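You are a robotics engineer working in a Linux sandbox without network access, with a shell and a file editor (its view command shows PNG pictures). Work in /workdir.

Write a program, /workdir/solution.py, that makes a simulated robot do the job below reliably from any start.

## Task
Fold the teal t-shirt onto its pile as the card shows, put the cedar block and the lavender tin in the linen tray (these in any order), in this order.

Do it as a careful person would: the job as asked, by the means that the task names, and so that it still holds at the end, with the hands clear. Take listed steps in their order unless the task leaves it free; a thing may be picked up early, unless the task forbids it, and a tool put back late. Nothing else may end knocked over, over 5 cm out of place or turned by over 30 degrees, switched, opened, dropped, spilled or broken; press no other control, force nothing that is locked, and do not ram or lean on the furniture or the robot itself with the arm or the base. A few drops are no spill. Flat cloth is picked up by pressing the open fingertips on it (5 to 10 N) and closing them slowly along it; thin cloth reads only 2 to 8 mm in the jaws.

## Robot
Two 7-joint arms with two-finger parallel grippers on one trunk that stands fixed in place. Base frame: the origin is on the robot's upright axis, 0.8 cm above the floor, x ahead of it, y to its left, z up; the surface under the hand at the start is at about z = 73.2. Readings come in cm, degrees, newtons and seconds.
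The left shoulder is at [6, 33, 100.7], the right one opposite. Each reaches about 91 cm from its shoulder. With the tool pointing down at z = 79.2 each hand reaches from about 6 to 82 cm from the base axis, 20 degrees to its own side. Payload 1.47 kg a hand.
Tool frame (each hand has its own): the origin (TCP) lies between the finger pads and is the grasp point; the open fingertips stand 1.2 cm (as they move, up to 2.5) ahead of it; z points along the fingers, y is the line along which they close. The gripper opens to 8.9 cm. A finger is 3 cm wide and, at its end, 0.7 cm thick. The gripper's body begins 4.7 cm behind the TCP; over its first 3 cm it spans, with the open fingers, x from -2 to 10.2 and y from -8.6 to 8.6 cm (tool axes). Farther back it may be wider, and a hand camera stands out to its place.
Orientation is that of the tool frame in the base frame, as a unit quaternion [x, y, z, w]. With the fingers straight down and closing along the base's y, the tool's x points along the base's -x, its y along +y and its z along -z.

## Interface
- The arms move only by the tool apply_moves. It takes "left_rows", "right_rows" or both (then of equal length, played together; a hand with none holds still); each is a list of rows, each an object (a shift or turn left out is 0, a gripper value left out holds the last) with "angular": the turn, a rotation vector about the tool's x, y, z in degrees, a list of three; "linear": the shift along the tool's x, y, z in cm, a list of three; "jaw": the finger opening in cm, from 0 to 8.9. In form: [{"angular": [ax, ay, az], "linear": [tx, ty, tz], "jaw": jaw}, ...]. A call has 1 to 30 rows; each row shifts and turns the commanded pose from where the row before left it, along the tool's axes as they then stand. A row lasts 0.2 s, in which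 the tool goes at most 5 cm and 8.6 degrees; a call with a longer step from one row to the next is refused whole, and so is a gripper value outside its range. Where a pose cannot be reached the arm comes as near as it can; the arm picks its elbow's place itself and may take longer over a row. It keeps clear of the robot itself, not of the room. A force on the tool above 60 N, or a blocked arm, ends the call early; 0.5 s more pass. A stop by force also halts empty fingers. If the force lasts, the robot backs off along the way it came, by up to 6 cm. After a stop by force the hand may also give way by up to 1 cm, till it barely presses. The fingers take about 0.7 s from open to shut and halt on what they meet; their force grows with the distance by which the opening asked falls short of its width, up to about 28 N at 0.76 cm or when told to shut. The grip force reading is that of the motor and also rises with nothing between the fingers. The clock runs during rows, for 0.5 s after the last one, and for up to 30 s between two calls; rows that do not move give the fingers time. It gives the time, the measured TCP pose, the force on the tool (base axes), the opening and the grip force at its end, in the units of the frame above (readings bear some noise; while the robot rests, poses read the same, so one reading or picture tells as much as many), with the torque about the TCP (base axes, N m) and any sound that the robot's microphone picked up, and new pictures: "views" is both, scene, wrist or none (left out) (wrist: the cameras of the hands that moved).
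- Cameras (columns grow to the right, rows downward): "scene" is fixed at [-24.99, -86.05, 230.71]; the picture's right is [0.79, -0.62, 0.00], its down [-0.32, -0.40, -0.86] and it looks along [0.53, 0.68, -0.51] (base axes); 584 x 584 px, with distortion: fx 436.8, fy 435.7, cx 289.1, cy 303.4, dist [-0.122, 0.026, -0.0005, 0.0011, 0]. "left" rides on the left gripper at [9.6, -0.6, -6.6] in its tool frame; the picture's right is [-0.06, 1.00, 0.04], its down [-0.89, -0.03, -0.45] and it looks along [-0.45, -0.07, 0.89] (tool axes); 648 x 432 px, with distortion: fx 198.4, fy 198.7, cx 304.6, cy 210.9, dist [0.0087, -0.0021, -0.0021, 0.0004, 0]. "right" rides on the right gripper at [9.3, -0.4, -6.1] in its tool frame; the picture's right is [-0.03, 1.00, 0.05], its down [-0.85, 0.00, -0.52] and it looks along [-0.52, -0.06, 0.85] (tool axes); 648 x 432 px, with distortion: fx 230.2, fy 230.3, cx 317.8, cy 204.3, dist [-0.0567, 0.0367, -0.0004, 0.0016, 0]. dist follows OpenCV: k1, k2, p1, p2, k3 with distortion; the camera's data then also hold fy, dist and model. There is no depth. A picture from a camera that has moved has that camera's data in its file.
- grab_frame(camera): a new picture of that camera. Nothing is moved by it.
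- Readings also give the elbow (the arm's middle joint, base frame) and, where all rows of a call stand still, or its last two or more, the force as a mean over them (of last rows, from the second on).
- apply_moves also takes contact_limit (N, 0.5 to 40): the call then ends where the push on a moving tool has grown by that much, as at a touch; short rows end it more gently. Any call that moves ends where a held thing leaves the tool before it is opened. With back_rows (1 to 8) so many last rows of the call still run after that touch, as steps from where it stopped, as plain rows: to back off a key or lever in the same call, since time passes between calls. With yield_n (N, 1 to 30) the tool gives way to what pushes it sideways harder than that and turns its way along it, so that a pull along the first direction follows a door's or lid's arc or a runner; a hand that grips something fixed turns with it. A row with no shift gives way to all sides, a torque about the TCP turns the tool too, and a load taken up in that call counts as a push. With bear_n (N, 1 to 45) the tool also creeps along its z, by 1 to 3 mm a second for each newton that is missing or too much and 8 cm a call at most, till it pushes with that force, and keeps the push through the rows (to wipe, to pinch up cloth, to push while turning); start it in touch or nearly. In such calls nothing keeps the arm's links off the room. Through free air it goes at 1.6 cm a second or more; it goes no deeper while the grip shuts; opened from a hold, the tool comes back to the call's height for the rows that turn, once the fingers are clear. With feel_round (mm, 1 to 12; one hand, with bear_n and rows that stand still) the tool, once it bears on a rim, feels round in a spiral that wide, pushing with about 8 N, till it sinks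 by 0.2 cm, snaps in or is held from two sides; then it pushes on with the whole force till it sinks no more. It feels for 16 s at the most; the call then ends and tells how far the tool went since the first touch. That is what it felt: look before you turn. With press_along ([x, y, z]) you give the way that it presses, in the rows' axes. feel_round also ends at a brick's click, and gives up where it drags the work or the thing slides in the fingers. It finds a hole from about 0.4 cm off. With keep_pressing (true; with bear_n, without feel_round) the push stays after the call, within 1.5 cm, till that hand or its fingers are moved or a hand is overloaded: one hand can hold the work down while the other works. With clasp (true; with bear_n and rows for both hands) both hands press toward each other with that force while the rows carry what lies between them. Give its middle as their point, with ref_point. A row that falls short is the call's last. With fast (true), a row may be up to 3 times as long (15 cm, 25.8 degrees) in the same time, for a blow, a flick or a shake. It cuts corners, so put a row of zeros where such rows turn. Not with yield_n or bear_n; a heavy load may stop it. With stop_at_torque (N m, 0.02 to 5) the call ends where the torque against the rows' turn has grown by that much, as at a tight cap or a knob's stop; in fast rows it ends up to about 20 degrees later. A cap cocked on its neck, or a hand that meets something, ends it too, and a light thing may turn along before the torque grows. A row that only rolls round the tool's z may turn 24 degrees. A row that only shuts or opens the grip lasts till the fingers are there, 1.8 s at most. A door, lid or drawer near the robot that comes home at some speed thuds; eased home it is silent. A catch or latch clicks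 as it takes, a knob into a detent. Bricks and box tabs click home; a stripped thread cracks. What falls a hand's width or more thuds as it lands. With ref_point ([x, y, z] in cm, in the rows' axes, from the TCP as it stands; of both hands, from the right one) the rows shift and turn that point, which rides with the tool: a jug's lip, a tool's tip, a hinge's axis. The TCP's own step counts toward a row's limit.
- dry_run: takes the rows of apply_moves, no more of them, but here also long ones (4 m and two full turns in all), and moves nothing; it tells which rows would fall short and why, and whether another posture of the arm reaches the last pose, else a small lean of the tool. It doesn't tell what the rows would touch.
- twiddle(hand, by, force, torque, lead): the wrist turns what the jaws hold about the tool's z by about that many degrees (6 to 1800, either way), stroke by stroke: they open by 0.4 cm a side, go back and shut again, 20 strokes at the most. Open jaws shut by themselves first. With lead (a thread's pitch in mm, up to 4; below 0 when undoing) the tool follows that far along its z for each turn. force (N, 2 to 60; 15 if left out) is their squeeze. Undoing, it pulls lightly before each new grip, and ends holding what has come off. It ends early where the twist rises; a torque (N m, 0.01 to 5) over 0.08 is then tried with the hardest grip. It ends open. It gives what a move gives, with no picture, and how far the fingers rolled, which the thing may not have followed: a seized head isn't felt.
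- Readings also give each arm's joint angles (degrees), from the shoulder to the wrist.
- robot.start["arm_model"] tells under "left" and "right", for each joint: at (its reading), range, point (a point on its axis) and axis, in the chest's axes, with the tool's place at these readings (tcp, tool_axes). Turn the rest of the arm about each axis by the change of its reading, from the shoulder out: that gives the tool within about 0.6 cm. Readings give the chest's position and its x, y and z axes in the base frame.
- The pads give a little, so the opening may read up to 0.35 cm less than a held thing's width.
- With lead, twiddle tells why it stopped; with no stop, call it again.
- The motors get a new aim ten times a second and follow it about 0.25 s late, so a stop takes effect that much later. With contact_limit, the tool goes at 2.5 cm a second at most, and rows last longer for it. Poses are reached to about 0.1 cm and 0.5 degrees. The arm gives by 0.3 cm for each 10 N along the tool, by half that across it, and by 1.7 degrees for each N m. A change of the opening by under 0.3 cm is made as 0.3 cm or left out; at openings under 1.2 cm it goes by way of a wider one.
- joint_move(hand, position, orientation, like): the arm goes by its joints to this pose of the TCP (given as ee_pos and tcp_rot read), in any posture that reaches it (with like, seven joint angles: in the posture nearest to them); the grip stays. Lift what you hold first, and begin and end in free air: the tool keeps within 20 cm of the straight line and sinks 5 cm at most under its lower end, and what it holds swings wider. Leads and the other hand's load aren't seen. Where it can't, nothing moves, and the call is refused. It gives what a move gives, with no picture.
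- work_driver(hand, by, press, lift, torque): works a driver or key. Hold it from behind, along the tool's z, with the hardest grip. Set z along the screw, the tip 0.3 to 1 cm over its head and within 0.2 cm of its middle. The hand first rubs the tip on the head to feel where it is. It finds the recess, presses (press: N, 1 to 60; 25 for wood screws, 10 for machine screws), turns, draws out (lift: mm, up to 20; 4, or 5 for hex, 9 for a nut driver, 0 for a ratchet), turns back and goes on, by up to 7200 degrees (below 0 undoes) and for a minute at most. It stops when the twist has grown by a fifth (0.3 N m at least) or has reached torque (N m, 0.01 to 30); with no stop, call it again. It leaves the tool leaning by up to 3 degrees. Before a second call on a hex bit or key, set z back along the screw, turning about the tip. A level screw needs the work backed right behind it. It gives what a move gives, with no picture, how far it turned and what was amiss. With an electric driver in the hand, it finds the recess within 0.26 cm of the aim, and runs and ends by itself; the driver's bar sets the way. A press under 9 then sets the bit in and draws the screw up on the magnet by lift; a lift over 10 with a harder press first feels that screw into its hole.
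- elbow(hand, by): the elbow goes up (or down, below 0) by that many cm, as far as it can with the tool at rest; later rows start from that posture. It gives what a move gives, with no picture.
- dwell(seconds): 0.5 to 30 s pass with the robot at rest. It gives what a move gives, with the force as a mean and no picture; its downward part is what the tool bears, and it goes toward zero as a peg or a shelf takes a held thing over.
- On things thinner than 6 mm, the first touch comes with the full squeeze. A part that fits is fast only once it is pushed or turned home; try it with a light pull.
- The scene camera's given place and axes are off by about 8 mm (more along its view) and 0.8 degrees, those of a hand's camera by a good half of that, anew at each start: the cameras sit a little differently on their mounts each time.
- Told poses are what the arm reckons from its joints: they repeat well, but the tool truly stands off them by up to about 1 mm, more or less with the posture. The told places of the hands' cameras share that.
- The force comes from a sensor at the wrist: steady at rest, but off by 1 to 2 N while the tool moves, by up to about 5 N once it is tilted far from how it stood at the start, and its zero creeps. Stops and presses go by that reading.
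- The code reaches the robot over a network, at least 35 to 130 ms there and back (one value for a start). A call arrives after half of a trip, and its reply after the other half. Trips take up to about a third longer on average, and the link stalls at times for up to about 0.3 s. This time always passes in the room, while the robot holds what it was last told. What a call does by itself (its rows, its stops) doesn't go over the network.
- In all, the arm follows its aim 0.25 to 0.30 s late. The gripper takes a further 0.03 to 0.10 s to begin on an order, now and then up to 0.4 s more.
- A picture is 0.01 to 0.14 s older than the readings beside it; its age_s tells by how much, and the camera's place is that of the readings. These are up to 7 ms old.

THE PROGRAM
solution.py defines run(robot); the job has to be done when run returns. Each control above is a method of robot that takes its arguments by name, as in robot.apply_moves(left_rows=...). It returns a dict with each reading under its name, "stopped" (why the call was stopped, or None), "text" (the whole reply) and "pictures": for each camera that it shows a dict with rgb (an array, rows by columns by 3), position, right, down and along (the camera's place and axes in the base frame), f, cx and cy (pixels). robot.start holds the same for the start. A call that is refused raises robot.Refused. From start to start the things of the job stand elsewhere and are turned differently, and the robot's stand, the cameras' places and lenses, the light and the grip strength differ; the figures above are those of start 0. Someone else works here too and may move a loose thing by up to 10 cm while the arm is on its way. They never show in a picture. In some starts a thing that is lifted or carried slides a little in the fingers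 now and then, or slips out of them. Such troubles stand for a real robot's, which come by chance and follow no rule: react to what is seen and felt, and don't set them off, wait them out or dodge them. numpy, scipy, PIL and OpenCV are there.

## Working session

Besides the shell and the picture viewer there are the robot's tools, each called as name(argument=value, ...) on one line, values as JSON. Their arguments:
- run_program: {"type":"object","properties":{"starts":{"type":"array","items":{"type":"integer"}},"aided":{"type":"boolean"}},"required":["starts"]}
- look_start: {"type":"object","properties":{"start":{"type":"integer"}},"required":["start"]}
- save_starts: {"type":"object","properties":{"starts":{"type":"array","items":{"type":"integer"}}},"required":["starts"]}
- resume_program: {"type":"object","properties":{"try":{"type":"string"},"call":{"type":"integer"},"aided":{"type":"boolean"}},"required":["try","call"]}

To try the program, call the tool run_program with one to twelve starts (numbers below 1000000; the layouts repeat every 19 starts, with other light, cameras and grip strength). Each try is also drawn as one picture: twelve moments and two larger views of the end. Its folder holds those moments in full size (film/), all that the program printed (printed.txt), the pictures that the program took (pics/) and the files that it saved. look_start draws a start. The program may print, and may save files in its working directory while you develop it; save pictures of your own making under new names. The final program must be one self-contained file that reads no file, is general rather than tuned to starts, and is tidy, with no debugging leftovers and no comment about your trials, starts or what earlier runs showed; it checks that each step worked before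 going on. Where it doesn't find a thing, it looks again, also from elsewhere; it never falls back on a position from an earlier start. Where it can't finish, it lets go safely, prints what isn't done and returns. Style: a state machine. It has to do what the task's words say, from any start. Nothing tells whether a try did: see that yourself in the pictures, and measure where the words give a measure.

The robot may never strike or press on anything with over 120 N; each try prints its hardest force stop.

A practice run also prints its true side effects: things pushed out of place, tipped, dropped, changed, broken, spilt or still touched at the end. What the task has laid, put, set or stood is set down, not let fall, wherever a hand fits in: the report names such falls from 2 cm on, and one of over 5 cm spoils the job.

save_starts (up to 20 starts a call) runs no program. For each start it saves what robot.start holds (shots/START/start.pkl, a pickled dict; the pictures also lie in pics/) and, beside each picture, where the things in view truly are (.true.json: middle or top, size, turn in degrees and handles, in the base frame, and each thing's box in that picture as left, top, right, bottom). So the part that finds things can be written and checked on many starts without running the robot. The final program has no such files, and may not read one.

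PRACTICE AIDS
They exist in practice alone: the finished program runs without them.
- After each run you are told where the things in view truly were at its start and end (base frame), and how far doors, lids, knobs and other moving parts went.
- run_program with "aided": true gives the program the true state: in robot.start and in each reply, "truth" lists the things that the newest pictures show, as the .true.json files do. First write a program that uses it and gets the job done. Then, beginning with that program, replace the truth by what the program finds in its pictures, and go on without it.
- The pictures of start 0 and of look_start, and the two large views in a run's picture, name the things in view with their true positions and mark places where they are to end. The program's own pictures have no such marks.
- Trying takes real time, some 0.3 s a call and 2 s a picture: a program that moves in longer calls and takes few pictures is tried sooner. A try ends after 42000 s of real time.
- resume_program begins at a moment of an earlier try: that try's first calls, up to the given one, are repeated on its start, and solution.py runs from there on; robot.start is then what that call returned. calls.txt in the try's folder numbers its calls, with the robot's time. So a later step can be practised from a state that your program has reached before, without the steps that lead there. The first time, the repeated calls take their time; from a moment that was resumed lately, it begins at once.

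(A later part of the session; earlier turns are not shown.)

```bash
cd /workdir; ls; wc -l src/*; cat dev/final.sh; cat src/d_job.py
```

```text
__pycache__
dev
pics
runs
shots
solution.py
src
start0
view
  275 src/a_base.py
  253 src/b_eyes.py
  172 src/c_shirt.py
  287 src/d_job.py
  451 src/e_fold.py
  131 src/f_things.py
   27 src/g_run.py
   53 src/z_dev.py
 1649 total
cd /workdir/src; cat [a-y]_*.py | grep -v '#D$' > ../solution.py; python3 -m py_compile ../solution.py
# ---------------------------------------------------------------- the job

Grip = namedtuple("Grip", "place axes out")     # out: the way to the cloth's edge, where the moving finger starts

# The left camera's x, y, height, yaw and tilt for the first pictures; the right one mirrors them.
SURVEY = (58, 25, 34, -65, 35), (62, 30, 34, 45, 5), (45, 22, 36, 0, 62), (54, 22, 48, 0, 34)

# Spreading
HEM_CORNER = np.array([0.0, 13.3]), unit([-1, 1])       # a point of the outline and the way out there
CUFF = np.array([26.3, 21.0]), unit([0.2, 1])
HEM_HOLD = np.array([1.3, 11.5])
CUFF_HOLD = np.array([25.7, 19.2])
SIDE_LENGTH = 24.3          # from the hold on the cuff to that on the hem
SKEW = 20                   # how far the closing line may be off the way to the edge
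PINCH_TILT = 15
POSTURES = (35, 20), (52, 20), (60, 35)                 # tilts and skews that keep the two hands apart
DRAW = 38.0                 # how far beyond the table's edge the cuff is drawn
SPANS = 23.5, 24, 24, 23, 22.2, 23, 23.7, 23.7          # between the hands on their way; taut cloth would buckle
NECK_TO_CREASE = 7.15
FRONT_DARKNESS = 0.03       # a neckline that shows darker than this is the front's

# Folding
FOLDED_SIZE = np.array([18.0, 15.1])
CREASE_ALONG = np.array([2.0, 30.0])                    # two places on a side's crease, from the hem
STRIP_WIDTHS = np.array([13.8, 15.8])                   # between the two creases there
FLAP_WIDTH = 5.6            # a narrower flap does not stay folded
TIP_BITE, HEM_BITE, CREASE_BITE = 2.7, 1.8, 3.6         # how far inside the cloth's edge the fingers meet
HEM_AHEAD, HEM_ASIDE, STRIP_ASKEW = 3.8, 5, 17          # how the strip has to lie for both hands to reach its hem
TURN_JAWS, TURN_SKEW, TURN_TILT = (5.0, 8.0), 30, 20
HEM_INSET = 2.2
HEM_PULL = 12               # brings the collar within reach
HEM_OVER = 1.9              # makes up for the cloth that is gathered in the fingers

# Stacking
PILE_HEIGHT = 4.4
HANG = 14.3                 # how far the folded shirt hangs from the fingers
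CREASE_LEAN = 20
LAYING = (18.5, 19, 0), (17.5, 15.7, 10), (6.2, 11.5, 25), (1.6, 5, 45), (0, 1.8, 45)   # ahead, height, lean
PATS = [(ahead, left) for ahead in (-6, -2, 2) for left in (1.8, -1.8)]
PAT_JAW, PAT_FORCE = 6.4, 5
LEEWAY = 1.3                # of the folded shirt's size and edges
CENTRING = 0.95, 1.9        # how far its middle and its collar may be off the pile's middle line

# Stowing
FINDERS = {"lavender tin": find_tin, "cedar block": find_block}
TRAY_FLOOR = 0.4
STOW_TILT = 32              # keeps the hand clear of both the pile and the card
CARRY_HEIGHT = 4.2          # of the fingertips, so that what they hold just clears the tray's rim

MOST_VISITS, MOST_SHIRT_VISITS = 12, 70                 # to one state, before the job is given up


def grip_axes(hand, tip, closing, least, skew=0):
    """Axes within reach at which the fingers close as nearly along this bearing as the skew demands."""
    easy = outward(hand, tip) - 10 * SIDE[hand]
    off = wrap(closing + 90 - easy, 180)
    off -= np.clip(off, -skew, skew)
    for share in np.linspace(1, 0, 11):
        axes = reaching(hand, tip, easy + off * share, least)
        if stretch(hand, tip, axes) < FULL_STRETCH - 1.5:
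            break
    return axes


def finger_toward(axes, way):
    """The level direction of the finger that lies this way; zero if neither does."""
    share = axes[:2, 1] @ unit(way)
    return axes[:2, 1] * np.sign(share) * (abs(share) > 0.4)


def mirrored(point, line):
    along = unit(line[1] - line[0])
    return 2 * (line[0] + along * ((point - line[0]) @ along)) - point


def first(choices, complaint):
    for choice in choices:
        if choice is not None:
            return choice
    raise Hitch(complaint)


class Job:
    """What is known of the table, the means to look and to handle cloth, and the states."""

    def __init__(self, robot):
        self.robot, self.arms = robot, Arms(robot)
        self.errors = dict.fromkeys(HANDS, np.zeros(6))
        self.casts = dict.fromkeys(HANDS, np.ones(3))
        self.z = ROUGH_TABLE_Z
        self.work = Frame((48, 0), 0)                       # on the table's near edge, amid the free room
        self.table = self.pile = self.tray = None
        self.cloth = self.lie = self.oblong = None          # the shirt as last seen
        self.laid = None                                    # the lie that the last spread aimed at
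        self.trims = dict.fromkeys((1, -1), np.zeros(2))    # of a spread's cuff and hem, by the collar's side
        self.folds = self.spreads = self.misses = 0
        self.smoothed = False
        self.things, self.stowed, self.brought = {}, {}, set()
        self.wanted = self.carrier = None

    # ------------------------------------------------------------ looking

    def spot(self, ahead, left, height):
        """A place over the free part of the table, measured from the middle of its near edge."""
        return at(self.work.world([ahead, left]), self.z + height)

    def view(self, hand):
        return View(self.robot.grab_frame(camera=hand)["pictures"][hand], self.errors[hand], self.casts[hand])

    def look(self, goals, hands=None):
        self.arms.move(Leg(goals), Leg({}))
        return [self.view(hand) for hand in hands or goals]

    def parked(self, hand):
        return camera_at([52, self.work.origin[1] / 2 + 40 * SIDE[hand], self.z + 36])

    def unwind(self, hand):
        """Brings an arm back to its roomy posture if its joints have wound up."""
        if np.abs(self.arms.joints(hand)[[0, 2, 4]]).max() > 55:
            self.arms.swing(hand, self.parked(hand))

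    def lift_hands(self):
        goals = {hand: Goal(at(self.arms.tip(hand)[:2] + [0, 4 * SIDE[hand]], self.z + 15))
                 for hand in HANDS if self.arms.tip(hand)[2] < self.z + 14}
        if goals:
            self.arms.move(Leg(goals))
        for hand in HANDS:
            self.unwind(hand)

    def look_down(self, place, height):
        """A view from above this place, by the nearer hand."""
        hand = "left" if place[1] > 0 else "right"
        self.lift_hands()
        view, = self.look({hand: camera_at(at(place, self.z + height), self.work.yaw),
                           OTHER[hand]: self.parked(OTHER[hand])}, [hand])
        keep('down', ([view], self.work, self.z, self.arms.reply.get('truth')))  #D
        return view

    def seek(self, name, finder, near, farther=()):
        """Looks from above this place, then from round about it and from farther places, till the finder succeeds."""
        places = [near + shift for shift in np.array([(0, 0), (-7, 5), (5, -7)])] + list(farther)
        return first((finder(self.look_down(place, 32)) for place in places), f"the {name} was not found")

    def seek_thing(self, name):
        def finder(view):
            on_table = (self.work.local(self.table.places)[..., 0] > 0.5) & ~self.in_tray(self.table.places, -2.5)
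            return FINDERS[name](view, self.table, self.z, on_table)

        near = self.things[name].frame.origin - [8, 0] if name in self.things else self.work.world([5, 25])
        self.things[name] = self.seek(name, finder, near, self.work.world([(12, 48), (28, 25), (12, 0), (28, -10)]))

    def in_tray(self, places, margin=0.0):
        ahead, left = np.moveaxis(self.tray.frame.local(places), -1, 0)
        return (ahead < margin) & (np.abs(left) < self.tray.width / 2 + margin)

    def room(self):
        """How far the table is free to the right and to the left of the work's middle."""
        return (self.work.local(self.tray.frame.world([-15, self.tray.width / 2 + 1]))[1],
                min(self.work.local(thing.frame.origin)[1] for thing in self.things.values()) - 3)

    def look_at_pile(self):
        def finder(view):
            pile = find_pile(view, Patch.around(self.pile.frame.origin, 22, 8), self.pile.top, self.work.yaw)
            tray = pile and find_tray(view, self.z, pile)
            return tray and (pile, tray)

        pile, self.tray = self.seek("pile in its tray", finder, self.pile.frame.origin + 3 * self.work.ahead)
        yaw = pile.frame.yaw + np.clip(wrap(self.tray.frame.yaw - pile.frame.yaw, 180) / 2, -2, 2)
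        self.pile = pile._replace(frame=Frame(pile.frame.origin, yaw))

    def look_at_cloth(self):
        """The shirt as both hands' cameras see it from above, or else from farther out."""
        self.lift_hands()
        for ahead, aside in (11, 14), (8, 34):
            views = self.look({hand: camera_at(self.spot(ahead, aside * side, 43), self.work.yaw, 38)
                               for hand, side in SIDE.items()})
            keep('cloth', (views, self.work, self.z + .35 * self.folds, self.arms.reply.get('truth')))  #D
            with suppress(Hitch):
                return Cloth(views, self.table, self.z + 0.3 + 0.35 * self.folds)
        raise Hitch("the shirt was not found")

    def touch(self, hand, place, z):
        """The height of the surface at this place, which is at about z."""
        axes = reaching(hand, at(place, z), outward(hand, place) / 2)
        self.arms.move(Leg({hand: Goal(at(place, z + 12), axes, 2.0)}), Leg({hand: Goal(at(place, z + 2.5))}))
        if not self.arms.move(Leg({hand: Goal(at(place, z - 3))}, step=0.25), contact_limit=3):
            raise Hitch("no surface was felt")
        self.arms.move(Leg({hand: Goal()}, rows=5), bear_n=2, press_along=(axes.T @ -UP).tolist())
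        height = self.arms.tip(hand)[2]
        self.arms.move(Leg({hand: Goal(at(place, z + 12))}))
        return height

    # ------------------------------------------------------------ handling cloth

    def approach(self, grips, opening=4.0):
        """The legs that bring the open fingers down on the cloth."""
        starts = {hand: at(grip.place + finger_toward(grip.axes, grip.out) * (opening - 0.4) / 2,
                           self.z + 0.7 + abs(grip.axes[2, 1]) * (opening / 2 + 0.7)) for hand, grip in grips.items()}
        return [Leg({hand: Goal(starts[hand] + 6 * UP, grips[hand].axes, opening) for hand in grips}),
                Leg({hand: Goal(starts[hand]) for hand in grips}, rows=3)]

    def pinch(self, grips, opening=4.0):
        """Tells whether each hand holds cloth after a pinch on the table."""
        self.arms.move(*self.approach(grips, opening))
        self.squeeze(grips, opening)
        return self.holding(grips)

    def squeeze(self, grips, opening):
        """Presses the open fingertips on the cloth and shuts them along it."""
        down = unit(sum(grip.axes.T @ -UP for grip in grips.values()))
        shut = {hand: Goal(at(grip.place, self.arms.tip(hand)[2] - abs(grip.axes[2, 1]) * (opening - 1) / 2) + 0.01,
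                           None, 0.0) for hand, grip in grips.items()}
        self.arms.move(Leg({}, rows=3), Leg(shut, rows=5, ramp=True), bear_n=6, press_along=down.tolist())

    def take(self, grips, opening):
        """Pinches the cloth, with a wider bite after each miss."""
        self.misses = 0 if self.pinch(grips, opening + 0.5 * self.misses) else self.misses % 3 + 1
        if self.misses:
            raise Hitch("a pinch took no cloth")

    def holding(self, hands):
        return all(0.06 < self.arms.gap(hand) < 2.5 for hand in hands)

    def carry(self, hands, *legs, **options):
        self.arms.move(*legs, **options)
        if not self.holding(hands):
            raise Hitch("the cloth is not in the fingers")

    def let_go(self, ways, sweep=2.0):
        """Opens the fingers toward the cloth's edge, strokes the pinched bit out that way and lifts."""
        opened, swept, lifted = {}, {}, {}
        for hand, way in ways.items():
            tip = self.arms.tip(hand) + at(1.3 * finger_toward(self.arms.axes(hand), way), 0)
            opened[hand] = Goal(tip + 0.05 * UP, None, 3.0)
            swept[hand] = Goal(tip + at(sweep * way, 0.3))
            lifted[hand] = Goal(tip + at(1.25 * sweep * way, 6))
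        self.arms.move(Leg(opened, rows=3, ramp=True), Leg(swept, rows=2), Leg(lifted))

    def carried(self, hand, tip, least=30):
        return Goal(tip, reaching(hand, tip, outward(hand, tip) - 10 * SIDE[hand], least, 80))

    def trail(self, hand, way):
        """Lets the hanging shirt down in the free room, moving left (1) or right (-1), and lets go of it."""
        self.arms.move(Leg({hand: self.carried(hand, self.spot(20, -14 * way, 42))}),
                       Leg({hand: self.carried(hand, self.spot(20, 12 * way, 1.5))}))
        self.let_go({hand: np.zeros(2)})

    def both(self, ahead, left, height, span):
        """Goals for the two hands that hold the cloth between them."""
        return {hand: self.carried(hand, self.spot(ahead, left + side * span / 2, height), min(12 + 1.5 * ahead, 30))
                for hand, side in SIDE.items()}

    def over_edge(self, cuff_hand):
        """For the cuff's and the hem's hand, the places (ahead, height) that draw the hanging shirt up over
        the table's edge and fold the held side in; and how far ahead its middle line then lies."""
        collar = SIDE[cuff_hand]
        cuff_trim, hem_trim = self.trims[collar]
        far = Goal(self.spot(DRAW, 8.5 * collar, 12), aim(self.work.yaw - 70 * collar, 20))
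        reach = self.work.local(within_reach(cuff_hand, far, FULL_STRETCH - 1.5).tip)[0]
        rise = min(0.8 * (DRAW - reach), 2.7)
        centre = reach - 15 + 0.9 * rise
        cuff_end, hem_end = centre - 2.5 + cuff_trim / 2, centre + 5.2 + hem_trim
        cuff = [(-8, 40.5), (-8, 39.5), (-6, 17), (12, 9), (reach, 11.7 + rise - cuff_trim),
                (cuff_end + 9, 9), (cuff_end + 2.3, 6), (cuff_end, 1)]
        hem = [(-8, 35), (-8, 34), (-6, 10), (8, 5), (reach - 4 + rise / 4, 4.5 + rise),
               (hem_end + 3.5, 4), (hem_end + 1.2, 2.7), (hem_end, 1)]
        print('GEO', round(reach, 1), round(rise, 1))  #D
        return cuff, hem, centre

    def tip_grip(self, hand, cloth, tip, least=0):
        out = cloth.way_out(tip)
        place = tip - TIP_BITE * out
        return Grip(place, grip_axes(hand, at(place, self.z), bearing(out), least), out)

    def arc(self, grips, ends, rest, count):
        """The legs that carry pinched cloth over to the end grips, at this height over the table."""
        legs = []
        for angle in np.linspace(0, np.pi, count + 1)[1:]:
            share, goals = (1 - np.cos(angle)) / 2, {}
            for hand, grip in grips.items():
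                way = ends[hand].place - grip.place
                height = 0.5 + (rest - 0.5) * share + 0.425 * length(way) * np.sin(angle)
                goals[hand] = Goal(at(grip.place + way * share, self.z + height),
                                   blend(grip.axes, ends[hand].axes, share), 0.0)
            legs.append(Leg(goals))
        return legs
```

```bash
cd /workdir; cat src/e_fold.py | head -420
```

```text
    # ------------------------------------------------------------ states: getting to know the table

    def survey(self):
        """Calibrates the hands' cameras and finds the table's near edge and its height."""
        for hand in HANDS:
            self.arms.swing(hand, camera_at([54, 25 * SIDE[hand], self.z + 42]))
        shots = []
        for x, y, height, yaw, tilt in SURVEY:
            goals = {hand: camera_at([x, y * SIDE[hand], self.z + height], yaw * SIDE[hand], tilt) for hand in HANDS}
            self.arms.move(Leg(goals), Leg({}, rows=2), views="wrist")
            shots += [(hand, self.arms.reply["pictures"][hand]) for hand in HANDS]
        self.errors = mount_errors(shots)
        self.casts = {hand: colour_cast(picture) for hand, picture in shots[-2:]}
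        views = [View(picture, self.errors[hand], self.casts[hand]) for hand, picture in shots[-2:]]
        keep('survey', (shots, views, self.robot.start.get('truth', []) + self.arms.reply.get('truth', [])))  #D
        edge = find_table_edge(views, self.z)
        patch = Patch(edge, (0, 42), (-40, 50), 4)
        bare = patch.depth(np.all([is_wood(view.top(patch, self.z)) for view in views], axis=0))
        room = np.minimum(bare, 6) - 0.05 * np.linalg.norm(edge.local(patch.places) - [12, 0], axis=-1)
        place = patch.places[np.unravel_index(np.argmax(room), patch.shape)]
        hand = "left" if place[1] > 0 else "right"
        self.arms.move(Leg({OTHER[hand]: self.parked(OTHER[hand])}))
        self.z = self.touch(hand, place, self.z)
        self.work = find_table_edge(views, self.z)
        self.table = Patch(self.work, (-5, 48), (-70, 70), 5)
        return self.find_room

    def find_room(self):
        """Finds the pile in its tray and the small things, and takes the room between them to work in."""
        self.pile = self.seek("pile", lambda view: find_pile(view, self.table, self.z + PILE_HEIGHT, self.work.yaw),
                              self.work.world([14, -36]), self.work.world([(14, -55), (14, -15)]))
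        self.look_at_pile()
        for name in FINDERS:
            self.seek_thing(name)
        right, left = self.room()
        least = right + np.clip((left - right) / 2 + 1, 21, 24)
        middle = np.clip(self.work.local([55, 0])[1], least, np.clip(left - 21, least, right + 31))
        self.work = Frame(self.work.world([0, middle]), self.work.yaw)
        print('z', round(self.z, 2), 'work', self.work.origin, self.work.yaw, 'room', round(right - middle, 1), round(left - middle, 1), 'pile', self.pile.frame.origin, self.pile.frame.yaw, self.pile.size, *[t.frame.origin for t in self.things.values()])  #D
        return self.inspect

    # ------------------------------------------------------------ states: the shirt

    def inspect(self):
        """Sees how the shirt lies, and so whether the last step worked, and chooses the next one."""
        self.cloth, self.lie = self.look_at_cloth(), None
        if self.is_barred(self.cloth.rim).mean() > 0.7:
            return self.fetch
        if self.folds:
            return self.judge_folds
        return self.judge_lie if self.cloth.area > 0.45 * SHIRT_AREA else self.untangle

    def judge_folds(self):
        """Goes on folding if the shirt is an oblong of the size that its folds should give, else begins anew."""
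        frame, (long, wide), filled = self.oblong = self.cloth.oblong(self.oblong.frame.yaw)
        askew = abs(wrap(frame.yaw - self.work.yaw))
        print('oblong', self.oblong.size, round(filled, 2), self.work.local(frame.origin), round(askew))  #D
        if self.folds == 3 and 16 < long < 20.5 and 13 < wide < 17 and filled > 0.83:
            return self.stack
        if 31 < long < 37 and 13 < wide < 16.5 and filled > 0.83:
            self.folds = 2
            hem = self.work.local(frame.world([-long / 2, 0]))[0]
            return self.fold_hem if askew < 29 and 2 < hem < 7 else self.turn_strip
        self.folds = 0
        return self.judge_lie

    def judge_lie(self):
        """Fits the shirt's pattern to the cloth, and chooses the step that brings it nearer to flat and face down."""
        lie, misfit = fit_lie(self.cloth, folded=False)
        if misfit > 0.5:
            lie, misfit = fit_lie(self.cloth, folded=True)
        creases = -lie.beyond(np.array([(0, 0), NECK]))
        askew = abs(wrap(lie.frame.yaw - self.work.yaw - 90 * lie.open_side))
        print('misfit', round(misfit, 2), 'yaw', round(wrap(lie.frame.yaw - self.work.yaw)), 'crease', creases)  #D
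        if misfit < 0.35 and askew < 22 and 2 < creases.min() and creases.max() < 14:
            self.lie = lie
            if misfit < 0.3 and self.is_well_spread() and misfit < 0.23:
                return self.fold_side
        elif self.laid:
            self.lie = self.laid
        elif misfit < 0.5:
            self.lie = lie
            if lie.beyond(HEM_CORNER[0] * [(1, 1), (1, -1)]).max() > -15:
                return self.hang_by_cuffs
        return self.spread if self.lie and self.spreads < 4 else self.untangle

    def first_crease(self):
        """Two places on the spread shirt's first crease, and how much too far it is from the neck and the free hem."""
        shirt, out = self.lie.frame, self.lie.open_side * self.lie.frame.left
        alongs = np.arange(2.0, 29)
        edge = [shirt.local(self.cloth.edge(shirt.world([along, 0]), -out))[1] for along in alongs]
        crease = shirt.world(np.column_stack([CREASE_ALONG, np.polyval(np.polyfit(alongs, edge, 1), CREASE_ALONG)]))
        to_neck = (self.lie.neck(self.cloth).origin - crease[1]) @ out
        to_hem = (self.cloth.edge(crease[0] + 5 * out, out) - crease[0]) @ out
        return crease, np.array([to_neck - NECK_TO_CREASE, to_hem - STRIP_WIDTHS[0] - FLAP_WIDTH])

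    def is_well_spread(self):
        """Whether the shirt lies face down, with its first crease where it belongs; trims the next spread by it."""
        side, (_, surplus) = self.lie.open_side, self.first_crease()
        darkness, _ = front_neckline(self.cloth, self.lie.neck(self.cloth), side * np.linspace(32, 70, 18), (1, 1))
        self.trims[side] = np.clip(self.trims[side] - surplus * [0.35, 0.5], -1.5, [2.5, 2])
        print('NOTE', 'UD'[int(darkness < 0.03)], *surplus.round(1))  #D
        return darkness < FRONT_DARKNESS and -1.3 < surplus[0] < 1.2 and -1.5 < surplus[1] < 2

    def is_barred(self, places):
        """Whether the tray or a small thing that is to stay is too near these places for a finger."""
        near = [np.linalg.norm(places - thing.frame.origin, axis=-1) < 5
                for name, thing in self.things.items() if name != self.wanted]
        return self.in_tray(places, 2.5) | np.any(near, axis=0)

    def can_pinch(self, place, out):
        """Whether there is table under this place, and room for the finger that starts toward the cloth's edge."""
        return self.work.local(place)[0] > 1.5 and not self.is_barred(np.array([place, place + 4 * out])).any()

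    def is_free(self, point):
        """Whether this point of the outline is on the cloth's rim, with no other layer on or under it."""
        bare = self.lie.is_bare(point) or abs(self.lie.beyond(point)) < 4
        return bare and -6 < self.cloth.depth(self.lie.place(point)) < 2.5

    def untangle(self):
        """Hangs the shirt from its lowest tip by turns, till two far tips are in the hands, and lays it out."""
        cloth, self.spreads, self.laid = self.cloth, 0, None
        holder = "left" if self.work.local(cloth.middle)[1] > 0 else "right"
        rim = cloth.rim[::4]
        merit = cloth.pointedness(rim) - 0.03 * np.maximum(np.linalg.norm(rim - shoulder(holder)[:2], axis=1) - 70, 0)
        cuffs = [self.lie.place(cuff) for cuff in CUFF[0] * [(1, 1), (1, -1)] if self.lie and self.is_free(cuff)]
        for cuff in cuffs:
            merit += np.linalg.norm(rim - cuff, axis=1) < 3
        grips = (self.tip_grip(holder, cloth, tip, least=20) for tip in rim[np.argsort(-merit)])
        grip = next((grip for grip in grips if self.can_pinch(grip.place, grip.out)), None)
        if not grip:
            return self.fetch
        self.arms.move(Leg({OTHER[holder]: self.parked(OTHER[holder]),
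                            holder: Goal(at(grip.place, self.z + 14), grip.axes, 5.0)}))
        self.take({holder: grip}, 5.0)
        self.carry([holder], Leg({holder: self.carried(holder, self.arms.tip(holder) + 9 * UP)}),
                   Leg({holder: self.carried(holder, self.spot(20, self.work.local(grip.place)[1], 38))}))
        for round_ in range(4):
            free, side = OTHER[holder], SIDE[holder]
            self.carry([holder],
                       Leg({holder: self.carried(holder, self.spot(17, -13 * side, 46)), free: self.parked(free)}),
                       Leg({}, rows=2),
                       Leg({holder: self.carried(holder, self.spot(19, 18 * side, 16))}),
                       Leg({holder: self.carried(holder, self.spot(21, 30 * side, 14))}, step=3.5))
            self.unwind(free)
            views = self.look({free: camera_at(self.spot(11, -6 * side, 34), 15 * side, 36)})
            keep('trail', (views, self.work, self.z, self.arms.reply.get('truth')))  #D
            cloth = Cloth(views, self.table, self.z + 0.5)
            rim = cloth.rim[side * self.work.local(cloth.rim)[:, 1] < 24][::2]
            if not len(rim):
                raise Hitch("the shirt does not trail on the table")
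            distance = np.linalg.norm(rim - self.work.world([21, 45 * side]), axis=1)
            tip = rim[np.argmax(distance + 12 * cloth.pointedness(rim))]
            print('trail', self.work.local(tip), round(length(tip - self.arms.tip(holder)[:2]), 1))  #D
            if not self.pinch({free: self.tip_grip(free, cloth, tip)}):
                self.let_go({free: np.zeros(2)})
                continue
            self.carry(HANDS, Leg({free: Goal(self.arms.tip(free) + 4 * UP)}), Leg(self.both(14, 0, 32, 26)))
            if (cuffs or round_ > 0) and (self.tauten() > 36 or round_ == 3):
                return self.lay_out
            self.arms.move(Leg({holder: Goal(self.arms.tip(holder) + 0.1 * UP, None, 5.0)}, rows=2))
            holder = free
        raise Hitch("no two far tips were found")

    def tauten(self):
        """Moves the hands apart till the cloth between them is taut, and tells how far apart they are."""
        self.carry(HANDS, Leg(self.both(14, 0, 32, 44)), contact_limit=3)
        print('span', round(length(self.arms.tip("left") - self.arms.tip("right")), 1))  #D
        return length(self.arms.tip("left") - self.arms.tip("right"))

    def hang_by_cuffs(self):
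        """Lifts the shirt by both cuffs, so that its body falls straight."""
        if not all(self.is_free(CUFF[0] * [1, side]) for side in (1, -1)):
            return self.untangle
        spots = sorted((self.side_spots(side)[0] for side in (1, -1)), key=lambda spot: -spot[0][1])
        if length(spots[0][0] - spots[1][0]) < 28 or not all(self.can_pinch(*spot) for spot in spots):
            return self.untangle
        grips = self.pair_axes(dict(zip(HANDS, spots)), 0, 0)
        legs = [Leg({hand: Goal(at(grip.place - 2 * grip.out, self.z + 5), None, 0.0) for hand, grip in grips.items()}),
                Leg(self.both(14, 0, 32, 32))]
        if not self.arms.can_move(*self.approach(grips), *legs):
            return self.untangle
        self.take(grips, 4.0)
        self.carry(HANDS, *legs)
        span = self.tauten() - 2.5
        right, left = self.room()
        narrower = min(span, max(left - right - 10, 33))
        middle = min(max((left + right) / 2, right + 8 + narrower / 2), left - 2 - narrower / 2)
        self.carry(HANDS, Leg(self.both(34, 1, 32, span)), Leg({}), Leg(self.both(31, 1, 25, span), rows=2),
                   Leg(self.both(6.5, middle, 1.2, narrower), step=3.5))
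        self.let_go(dict.fromkeys(HANDS, np.zeros(2)))
        return self.inspect

    def lay_out(self):
        """Draws the shirt that hangs between the hands over the table's edge."""
        span = length(self.arms.tip("left") - self.arms.tip("right")) - 2.5
        self.carry(HANDS, Leg(self.both(-5, 1, 32, span)), Leg({}), Leg(self.both(-5, 1, 14, span), rows=2),
                   Leg(self.both(31, 4, 1.2, span), step=3.5))
        self.let_go({hand: SIDE[hand] * self.work.left for hand in HANDS}, sweep=0)
        return self.inspect

    def side_spots(self, side):
        """Where to pinch the cuff and the hem's corner on this side of the shirt, each with the way to the edge."""
        spots, points = [], self.cloth.points
        for (corner, normal), held, flesh in ((CUFF, CUFF_HOLD, 1.5), (HEM_CORNER, HEM_HOLD, 1.2)):
            rim, *near = self.lie.place(np.array([corner, corner + 0.1 * normal, corner + [0, 0.1],
                                                  corner + 0.1 * (held - corner)]) * [1, side])
            pointing, out, inward = (np.array(near) - rim) * 10 / self.lie.scale
            cost = (np.linalg.norm(points - self.cloth.corner(rim, pointing) - inward, axis=1)
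                    + 4 * np.maximum(flesh + 0.5 * self.misses - self.cloth.depth(points), 0)
                    + 4 * np.maximum(2.5 - self.work.local(points)[:, 0], 0))
            spots.append((points[np.argmin(cost)], out))
        return spots

    def side_holds(self):
        """The ways to hold a free side of the shirt, best first: the hand on the cuff and each hand's spot."""
        holds = []
        for side in 1, -1:
            if all(self.is_free(mark[0] * [1, side]) for mark in (CUFF, HEM_CORNER)):
                for cuff_hand in HANDS:
                    spots = dict(zip((cuff_hand, OTHER[cuff_hand]), self.side_spots(side)))
                    across = spots["left"][0] - spots["right"][0]
                    askew = abs(wrap(bearing(across) - 90 - self.work.yaw))
                    slack = abs(SIDE_LENGTH - length(across))
                    if askew < 98: print('  hold', side, cuff_hand, 'len', round(length(across), 1), [self.can_pinch(*spot) for spot in spots.values()])  #D
                    if askew < 98 and slack < 8 and all(self.can_pinch(*spot) for spot in spots.values()):
                        effort = askew + 10 * slack + 3 * SIDE[cuff_hand] * self.spot(38, 0, 0)[1]
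                        holds.append((effort, cuff_hand, spots))
        return [hold[1:] for hold in sorted(holds, key=lambda hold: hold[0])]

    def pair_axes(self, spots, tilt, skew):
        """Grips for both hands at these spots; where they are one behind the other, the nearer hand tilts away."""
        grips = {}
        for hand, (place, out) in spots.items():
            least = tilt if unit(spots[OTHER[hand]][0] - place)[0] > 0.7 else min(tilt, PINCH_TILT)
            grips[hand] = Grip(place, grip_axes(hand, at(place, self.z), bearing(out), least, skew), out)
        return grips

    def laying(self, grips, cuff_hand, paths):
        """The legs that hang the shirt from one side, turn that side across the table and follow these paths."""
        collar = SIDE[cuff_hand]
        across = grips["left"].place - grips["right"].place
        yaw = wrap(bearing(across) - 90 - self.work.yaw)
        middle = self.work.local((grips["left"].place + grips["right"].place + self.cloth.middle) / 3)
        tracks = {}
        for hand, path in zip((cuff_hand, OTHER[cuff_hand]), paths):
            grip, top = grips[hand], path[0][1]
            start = wrap(bearing(grip.axes[:, 1]) + 90 - self.work.yaw)
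            final = np.sign(start - yaw) * (90 - SKEW)

            def goal(ahead, left, height, share=1.0):
                axes = aim(self.work.yaw + start + (final - start) * share, 20 * (final * SIDE[hand] < 0))
                axes = blend(grip.axes, axes, share)
                tip = self.spot(ahead, left, height) + tip_offset(axes) - axes @ grip.axes.T @ tip_offset(grip.axes)
                return within_reach(hand, Goal(tip, axes, 0.0), FULL_STRETCH - 1.5)

            def turning(centre, height, share):
                return goal(*centre + SIDE[hand] * SPANS[0] / 2 * heading(90 + yaw * (1 - share)), height, share)

            tracks[hand] = [Goal(at(grip.place, self.z + 4), None, 0.0),
                            turning(middle, top - 18, 0.2), turning(np.array([8, -4 * collar]), top - 2, 0.7),
                            *[goal(ahead, SIDE[hand] * span / 2 - 3 * collar, height)
                              for (ahead, height), span in zip(path, SPANS)]]
        legs = [Leg(dict(zip(tracks, goals)), rows=2, step=4 if index < 6 else 3)
                for index, goals in enumerate(zip(*tracks.values()))]
        return legs[:5], legs[5:8] + [Leg({})] + legs[8:]

    def spread(self):
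        """Lifts the shirt by one side, spreads it across the table and folds that side in."""
        def choices():
            for cuff_hand, spots in self.side_holds():
                *paths, centre = self.over_edge(cuff_hand)
                for tilt, skew in POSTURES:
                    grips = self.pair_axes(spots, tilt, skew)
                    lifting, drawing = self.laying(grips, cuff_hand, paths)
                    if self.arms.can_move(*self.approach(grips), *lifting, *drawing):
                        print('spread', cuff_hand, 'centre', round(centre, 1), 'askew', round(wrap(bearing(grips['left'].place - grips['right'].place) - 90 - self.work.yaw)), tilt, skew)  #D
                        yield grips, lifting, drawing, centre, SIDE[cuff_hand]

        choice = next(choices(), None)
        if not choice:
            return self.untangle
        grips, lifting, drawing, centre, collar = choice
        self.take(grips, 3.8)
        self.laid = None
        self.carry(HANDS, *lifting)
        self.carry(HANDS, *drawing)
        self.let_go(dict.fromkeys(HANDS, -self.work.ahead))
        self.spreads += 1
        hem = self.work.world([centre, -17 * collar])
        self.laid = Lie(*hem, self.work.yaw + 90 * collar, -90 * collar, NECK_TO_CREASE)
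        return self.inspect

    def fold_side(self):
        """Folds the other side with its sleeve in, as far from the first crease as the pile is wide."""
        shirt, side = self.lie.frame, self.lie.open_side
        out = side * shirt.left
        done, (at_neck, at_hem) = self.first_crease()
        crease = done + np.outer(STRIP_WIDTHS + [min(at_neck / 2, at_hem), at_neck / 2], out)
        places = {hand: place for hand, (place, _) in zip(HANDS[::side], self.side_spots(side))}
        grips = self.pair_axes({hand: (places[hand], out) for hand in HANDS}, 0, SKEW)
        ends = self.pair_axes({hand: (mirrored(places[hand], crease) + 2 * out, -out) for hand in HANDS}, 0, SKEW)
        self.take(grips, 3.5)
        self.folds, self.laid, self.oblong = 2, None, Oblong(shirt, None, None)
        self.carry(HANDS, *self.arc(grips, ends, 1.5, 8))
        self.let_go(dict.fromkeys(HANDS, -out))
        return self.inspect

    def turn_strip(self):
        """Presses one hand on the collar and one on the hem, and slides the shirt round till its hem is nearest."""
        frame, (long, _), _ = self.oblong
        collar = 1 if wrap(frame.yaw - self.work.yaw) > 0 else -1
        angle = wrap(self.work.yaw / 2 + STRIP_ASKEW * collar - frame.yaw)
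        hem = frame.world([-long / 2, 0])
        shift = self.work.world([HEM_AHEAD, np.clip(self.work.local([50, -HEM_ASIDE * collar])[1], -9, 9)]) - hem
        roles = dict(zip(HANDS[::collar], zip((long - 2.8, 4.5), TURN_JAWS)))

        def leg(share, height):
            strip = Frame(hem + share * shift, frame.yaw + share * angle)
            yaw = strip.yaw + 0.15 * angle * (1 - share)
            return Leg({hand: Goal(at(strip.world([along, 0]), self.z + height),
                                   aim(yaw - TURN_SKEW * SIDE[hand], TURN_TILT), jaw)
                        for hand, (along, jaw) in roles.items()}, step=2.5 if height < 1 else 4.8)

        self.arms.move(leg(0, 7), leg(0, 0.7))
        self.oblong = Oblong(Frame(hem, frame.yaw + 0.8 * angle), None, None)
        self.arms.move(Leg({}, rows=3), *[leg(share, 0.7) for share in np.linspace(0, 1, 23)[1:]],
                       bear_n=3, press_along=(aim(0, TURN_TILT).T @ -UP).tolist())
        self.arms.move(leg(1, 6))
        return self.inspect

    def fold_hem(self):
        """Draws the shirt nearer by the corners of its hem, lifts them, and lays them on the collar as it then lies."""
        cloth, (frame, (long, _), _) = self.cloth, self.oblong
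        strip = Frame(cloth.between_sides(frame, 3 - long / 2) - 3 * frame.ahead, frame.yaw)
        nearer = Frame(strip.world([-HEM_PULL, 0]), strip.yaw)
        grips, drawn, targets = {}, {}, {}
        for hand, side in SIDE.items():
            inside = cloth.edge(strip.world([3, 0]), side * strip.left) - HEM_INSET * side * strip.left
            place = cloth.edge(inside + 2 * strip.ahead, -strip.ahead) + HEM_BITE * strip.ahead
            grips[hand] = Grip(place, aim(0.6 * wrap(strip.yaw) + 85 * side, -PINCH_TILT), -strip.ahead)
            drawn[hand] = grips[hand]._replace(place=place - HEM_PULL * strip.ahead)
            targets[hand] = [long + HEM_OVER, 0] + strip.local(place) * [-1, 1]

        def folding(yaw):
            ends = {hand: grips[hand]._replace(place=Frame(nearer.origin, yaw).world(targets[hand])) for hand in HANDS}
            return self.arc(drawn, ends, 2.0, 14)

        self.take(grips, HEM_BITE + 1.7)
        self.folds = 3
        self.carry(HANDS, Leg({hand: Goal(at(grips[hand].place - strip.ahead, self.z + 1.2)) for hand in HANDS}),
                   Leg({hand: Goal(at(drawn[hand].place, self.z + 1.2)) for hand in HANDS}, step=2.5), Leg({}),
                   *folding(strip.yaw)[:7], Leg({}))
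        collar_end = Cloth([self.view(hand) for hand in HANDS],
                           Patch(nearer, (long - 12, long + 5), (-16, 16), 8), self.z + 0.6)
        middle = np.mean([collar_end.between_sides(nearer, long - back) for back in (4, 5, 6, 7)], axis=0)
        print('NOTE drift', round(nearer.local(middle)[1], 1))  #D
        self.carry(HANDS, *folding(bearing(middle - nearer.origin))[7:])
        self.let_go(dict.fromkeys(HANDS, unit(middle - nearer.origin)))
        return self.inspect

    def stacking(self, yaw, roll):
        """The grip on the folded shirt's crease, the legs that lay it face up on the pile, and those that leave it."""
        packet, pile = self.oblong.frame, self.pile.frame
        place = self.cloth.edge(packet.origin, -packet.ahead) + CREASE_BITE * packet.ahead
        first_yaw = wrap(yaw - pile.yaw + packet.yaw + 180)

        def over(ahead, height, lean, jaw=None):
            tip = at(pile.world([FOLDED_SIZE[0] / 2 - HANG + ahead, 0]), self.pile.top + height)
            return Leg({"right": Goal(tip, leaning(aim(yaw, 0), pile.yaw, min(lean, roll)), jaw)},
                       rows=3 if jaw else 1, step=2.5, ramp=True)

        halfway = at((2 * place + pile.origin) / 3, self.pile.top + HANG + 4.4)
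        legs = [Leg({"right": Goal(at(place + packet.ahead, self.z + 6), aim(first_yaw, 0), 0.0)}, step=2.5),
                Leg({"right": Goal(at(place + 6 * packet.ahead, self.z + HANG + 2.4))}, step=2.5),
                Leg({"right": Goal(halfway, aim((first_yaw + yaw) / 2, 0))}), *[over(*stage) for stage in LAYING]]
        away = [over(-1, 2.6, roll, 3.5), over(-5.5, 2.8, roll), over(-5, 10, 15)]
        return {"right": Grip(place, leaning(aim(first_yaw, 0), packet.yaw, CREASE_LEAN), -packet.ahead)}, legs, away

    def stack(self):
        """Takes the folded shirt by its crease, turns it face up and lays it on the pile."""
        self.look_at_pile()
        pile = self.pile.frame
        swing = pile.yaw - self.oblong.frame.yaw + 180
        yaws = sorted(wrap(pile.yaw + np.array([90, -90])), key=lambda yaw: abs(yaw) + abs(wrap(yaw - swing)))
        ways = [self.stacking(yaw, roll) for roll in (45, 30, 15) for yaw in yaws]
        self.arms.move(Leg({"right": Goal(at(self.oblong.frame.world([-5, 0]), self.z + 16), aim(0, 0))}))
        for grips, legs, away in ways:
            if self.arms.can_move(*self.approach(grips), *legs, *away):
                self.take(grips, CREASE_BITE + 2.15)
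                self.carry(grips, *legs)
                self.arms.move(*away)
                self.smoothed = False
                return self.check_stack
        raise Hitch("the arm finds no way onto the pile")

    def check_stack(self):
        """Sees whether the shirt lies on the pile as the card shows; if not, it is folded anew."""
        pile, patch = self.pile.frame, Patch.around(self.pile.frame.origin, 30, 8)
        view = self.look_down(pile.origin, 34)
        cloth = self.cloth = Cloth([view], patch, self.pile.top + 1.5)
        frame, size, filled = cloth.oblong(pile.yaw)
        rim = pile.local(cloth.rim)
        neck = Frame(cloth.edge(frame.origin, frame.ahead) - 0.5 * frame.ahead, frame.yaw)
        darkness, off_centre = front_neckline(cloth, neck, np.linspace(-70, 70, 36), (1.5, 3.5))
        uncovered = (is_pink(view.top(patch, self.pile.top)) & self.in_tray(patch.places)
                     & (pile.local(patch.places)[..., 0] > -FOLDED_SIZE[0] / 2))
        edges = np.array([rim.max(axis=0), -rim.min(axis=0)]) - FOLDED_SIZE / 2
        flaws = [*(size - FOLDED_SIZE), *edges.flat, cloth.sticking_out(frame), off_centre]
        aside = pile.local([frame.origin, neck.world([0, off_centre])])[:, 1]
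        self.report(view); print('NOTE neck', round(darkness, 2), 'pink', uncovered.sum() // 64, 'flaws', np.array(flaws), aside)  #D
        neat = np.abs(flaws).max() < (LEEWAY if self.smoothed else LEEWAY + 0.5) and filled > 0.84
        square = (np.all(np.abs(aside) < CENTRING) and abs(wrap(frame.yaw - pile.yaw)) < 8
                  and uncovered.sum() < 45 * patch.scale ** 2)
        if not (neat and square and darkness > FRONT_DARKNESS):
            return self.fetch
        return self.take_stock if self.smoothed else self.smooth

    def smooth(self):
        """Pats the shirt on the pile flat."""
```

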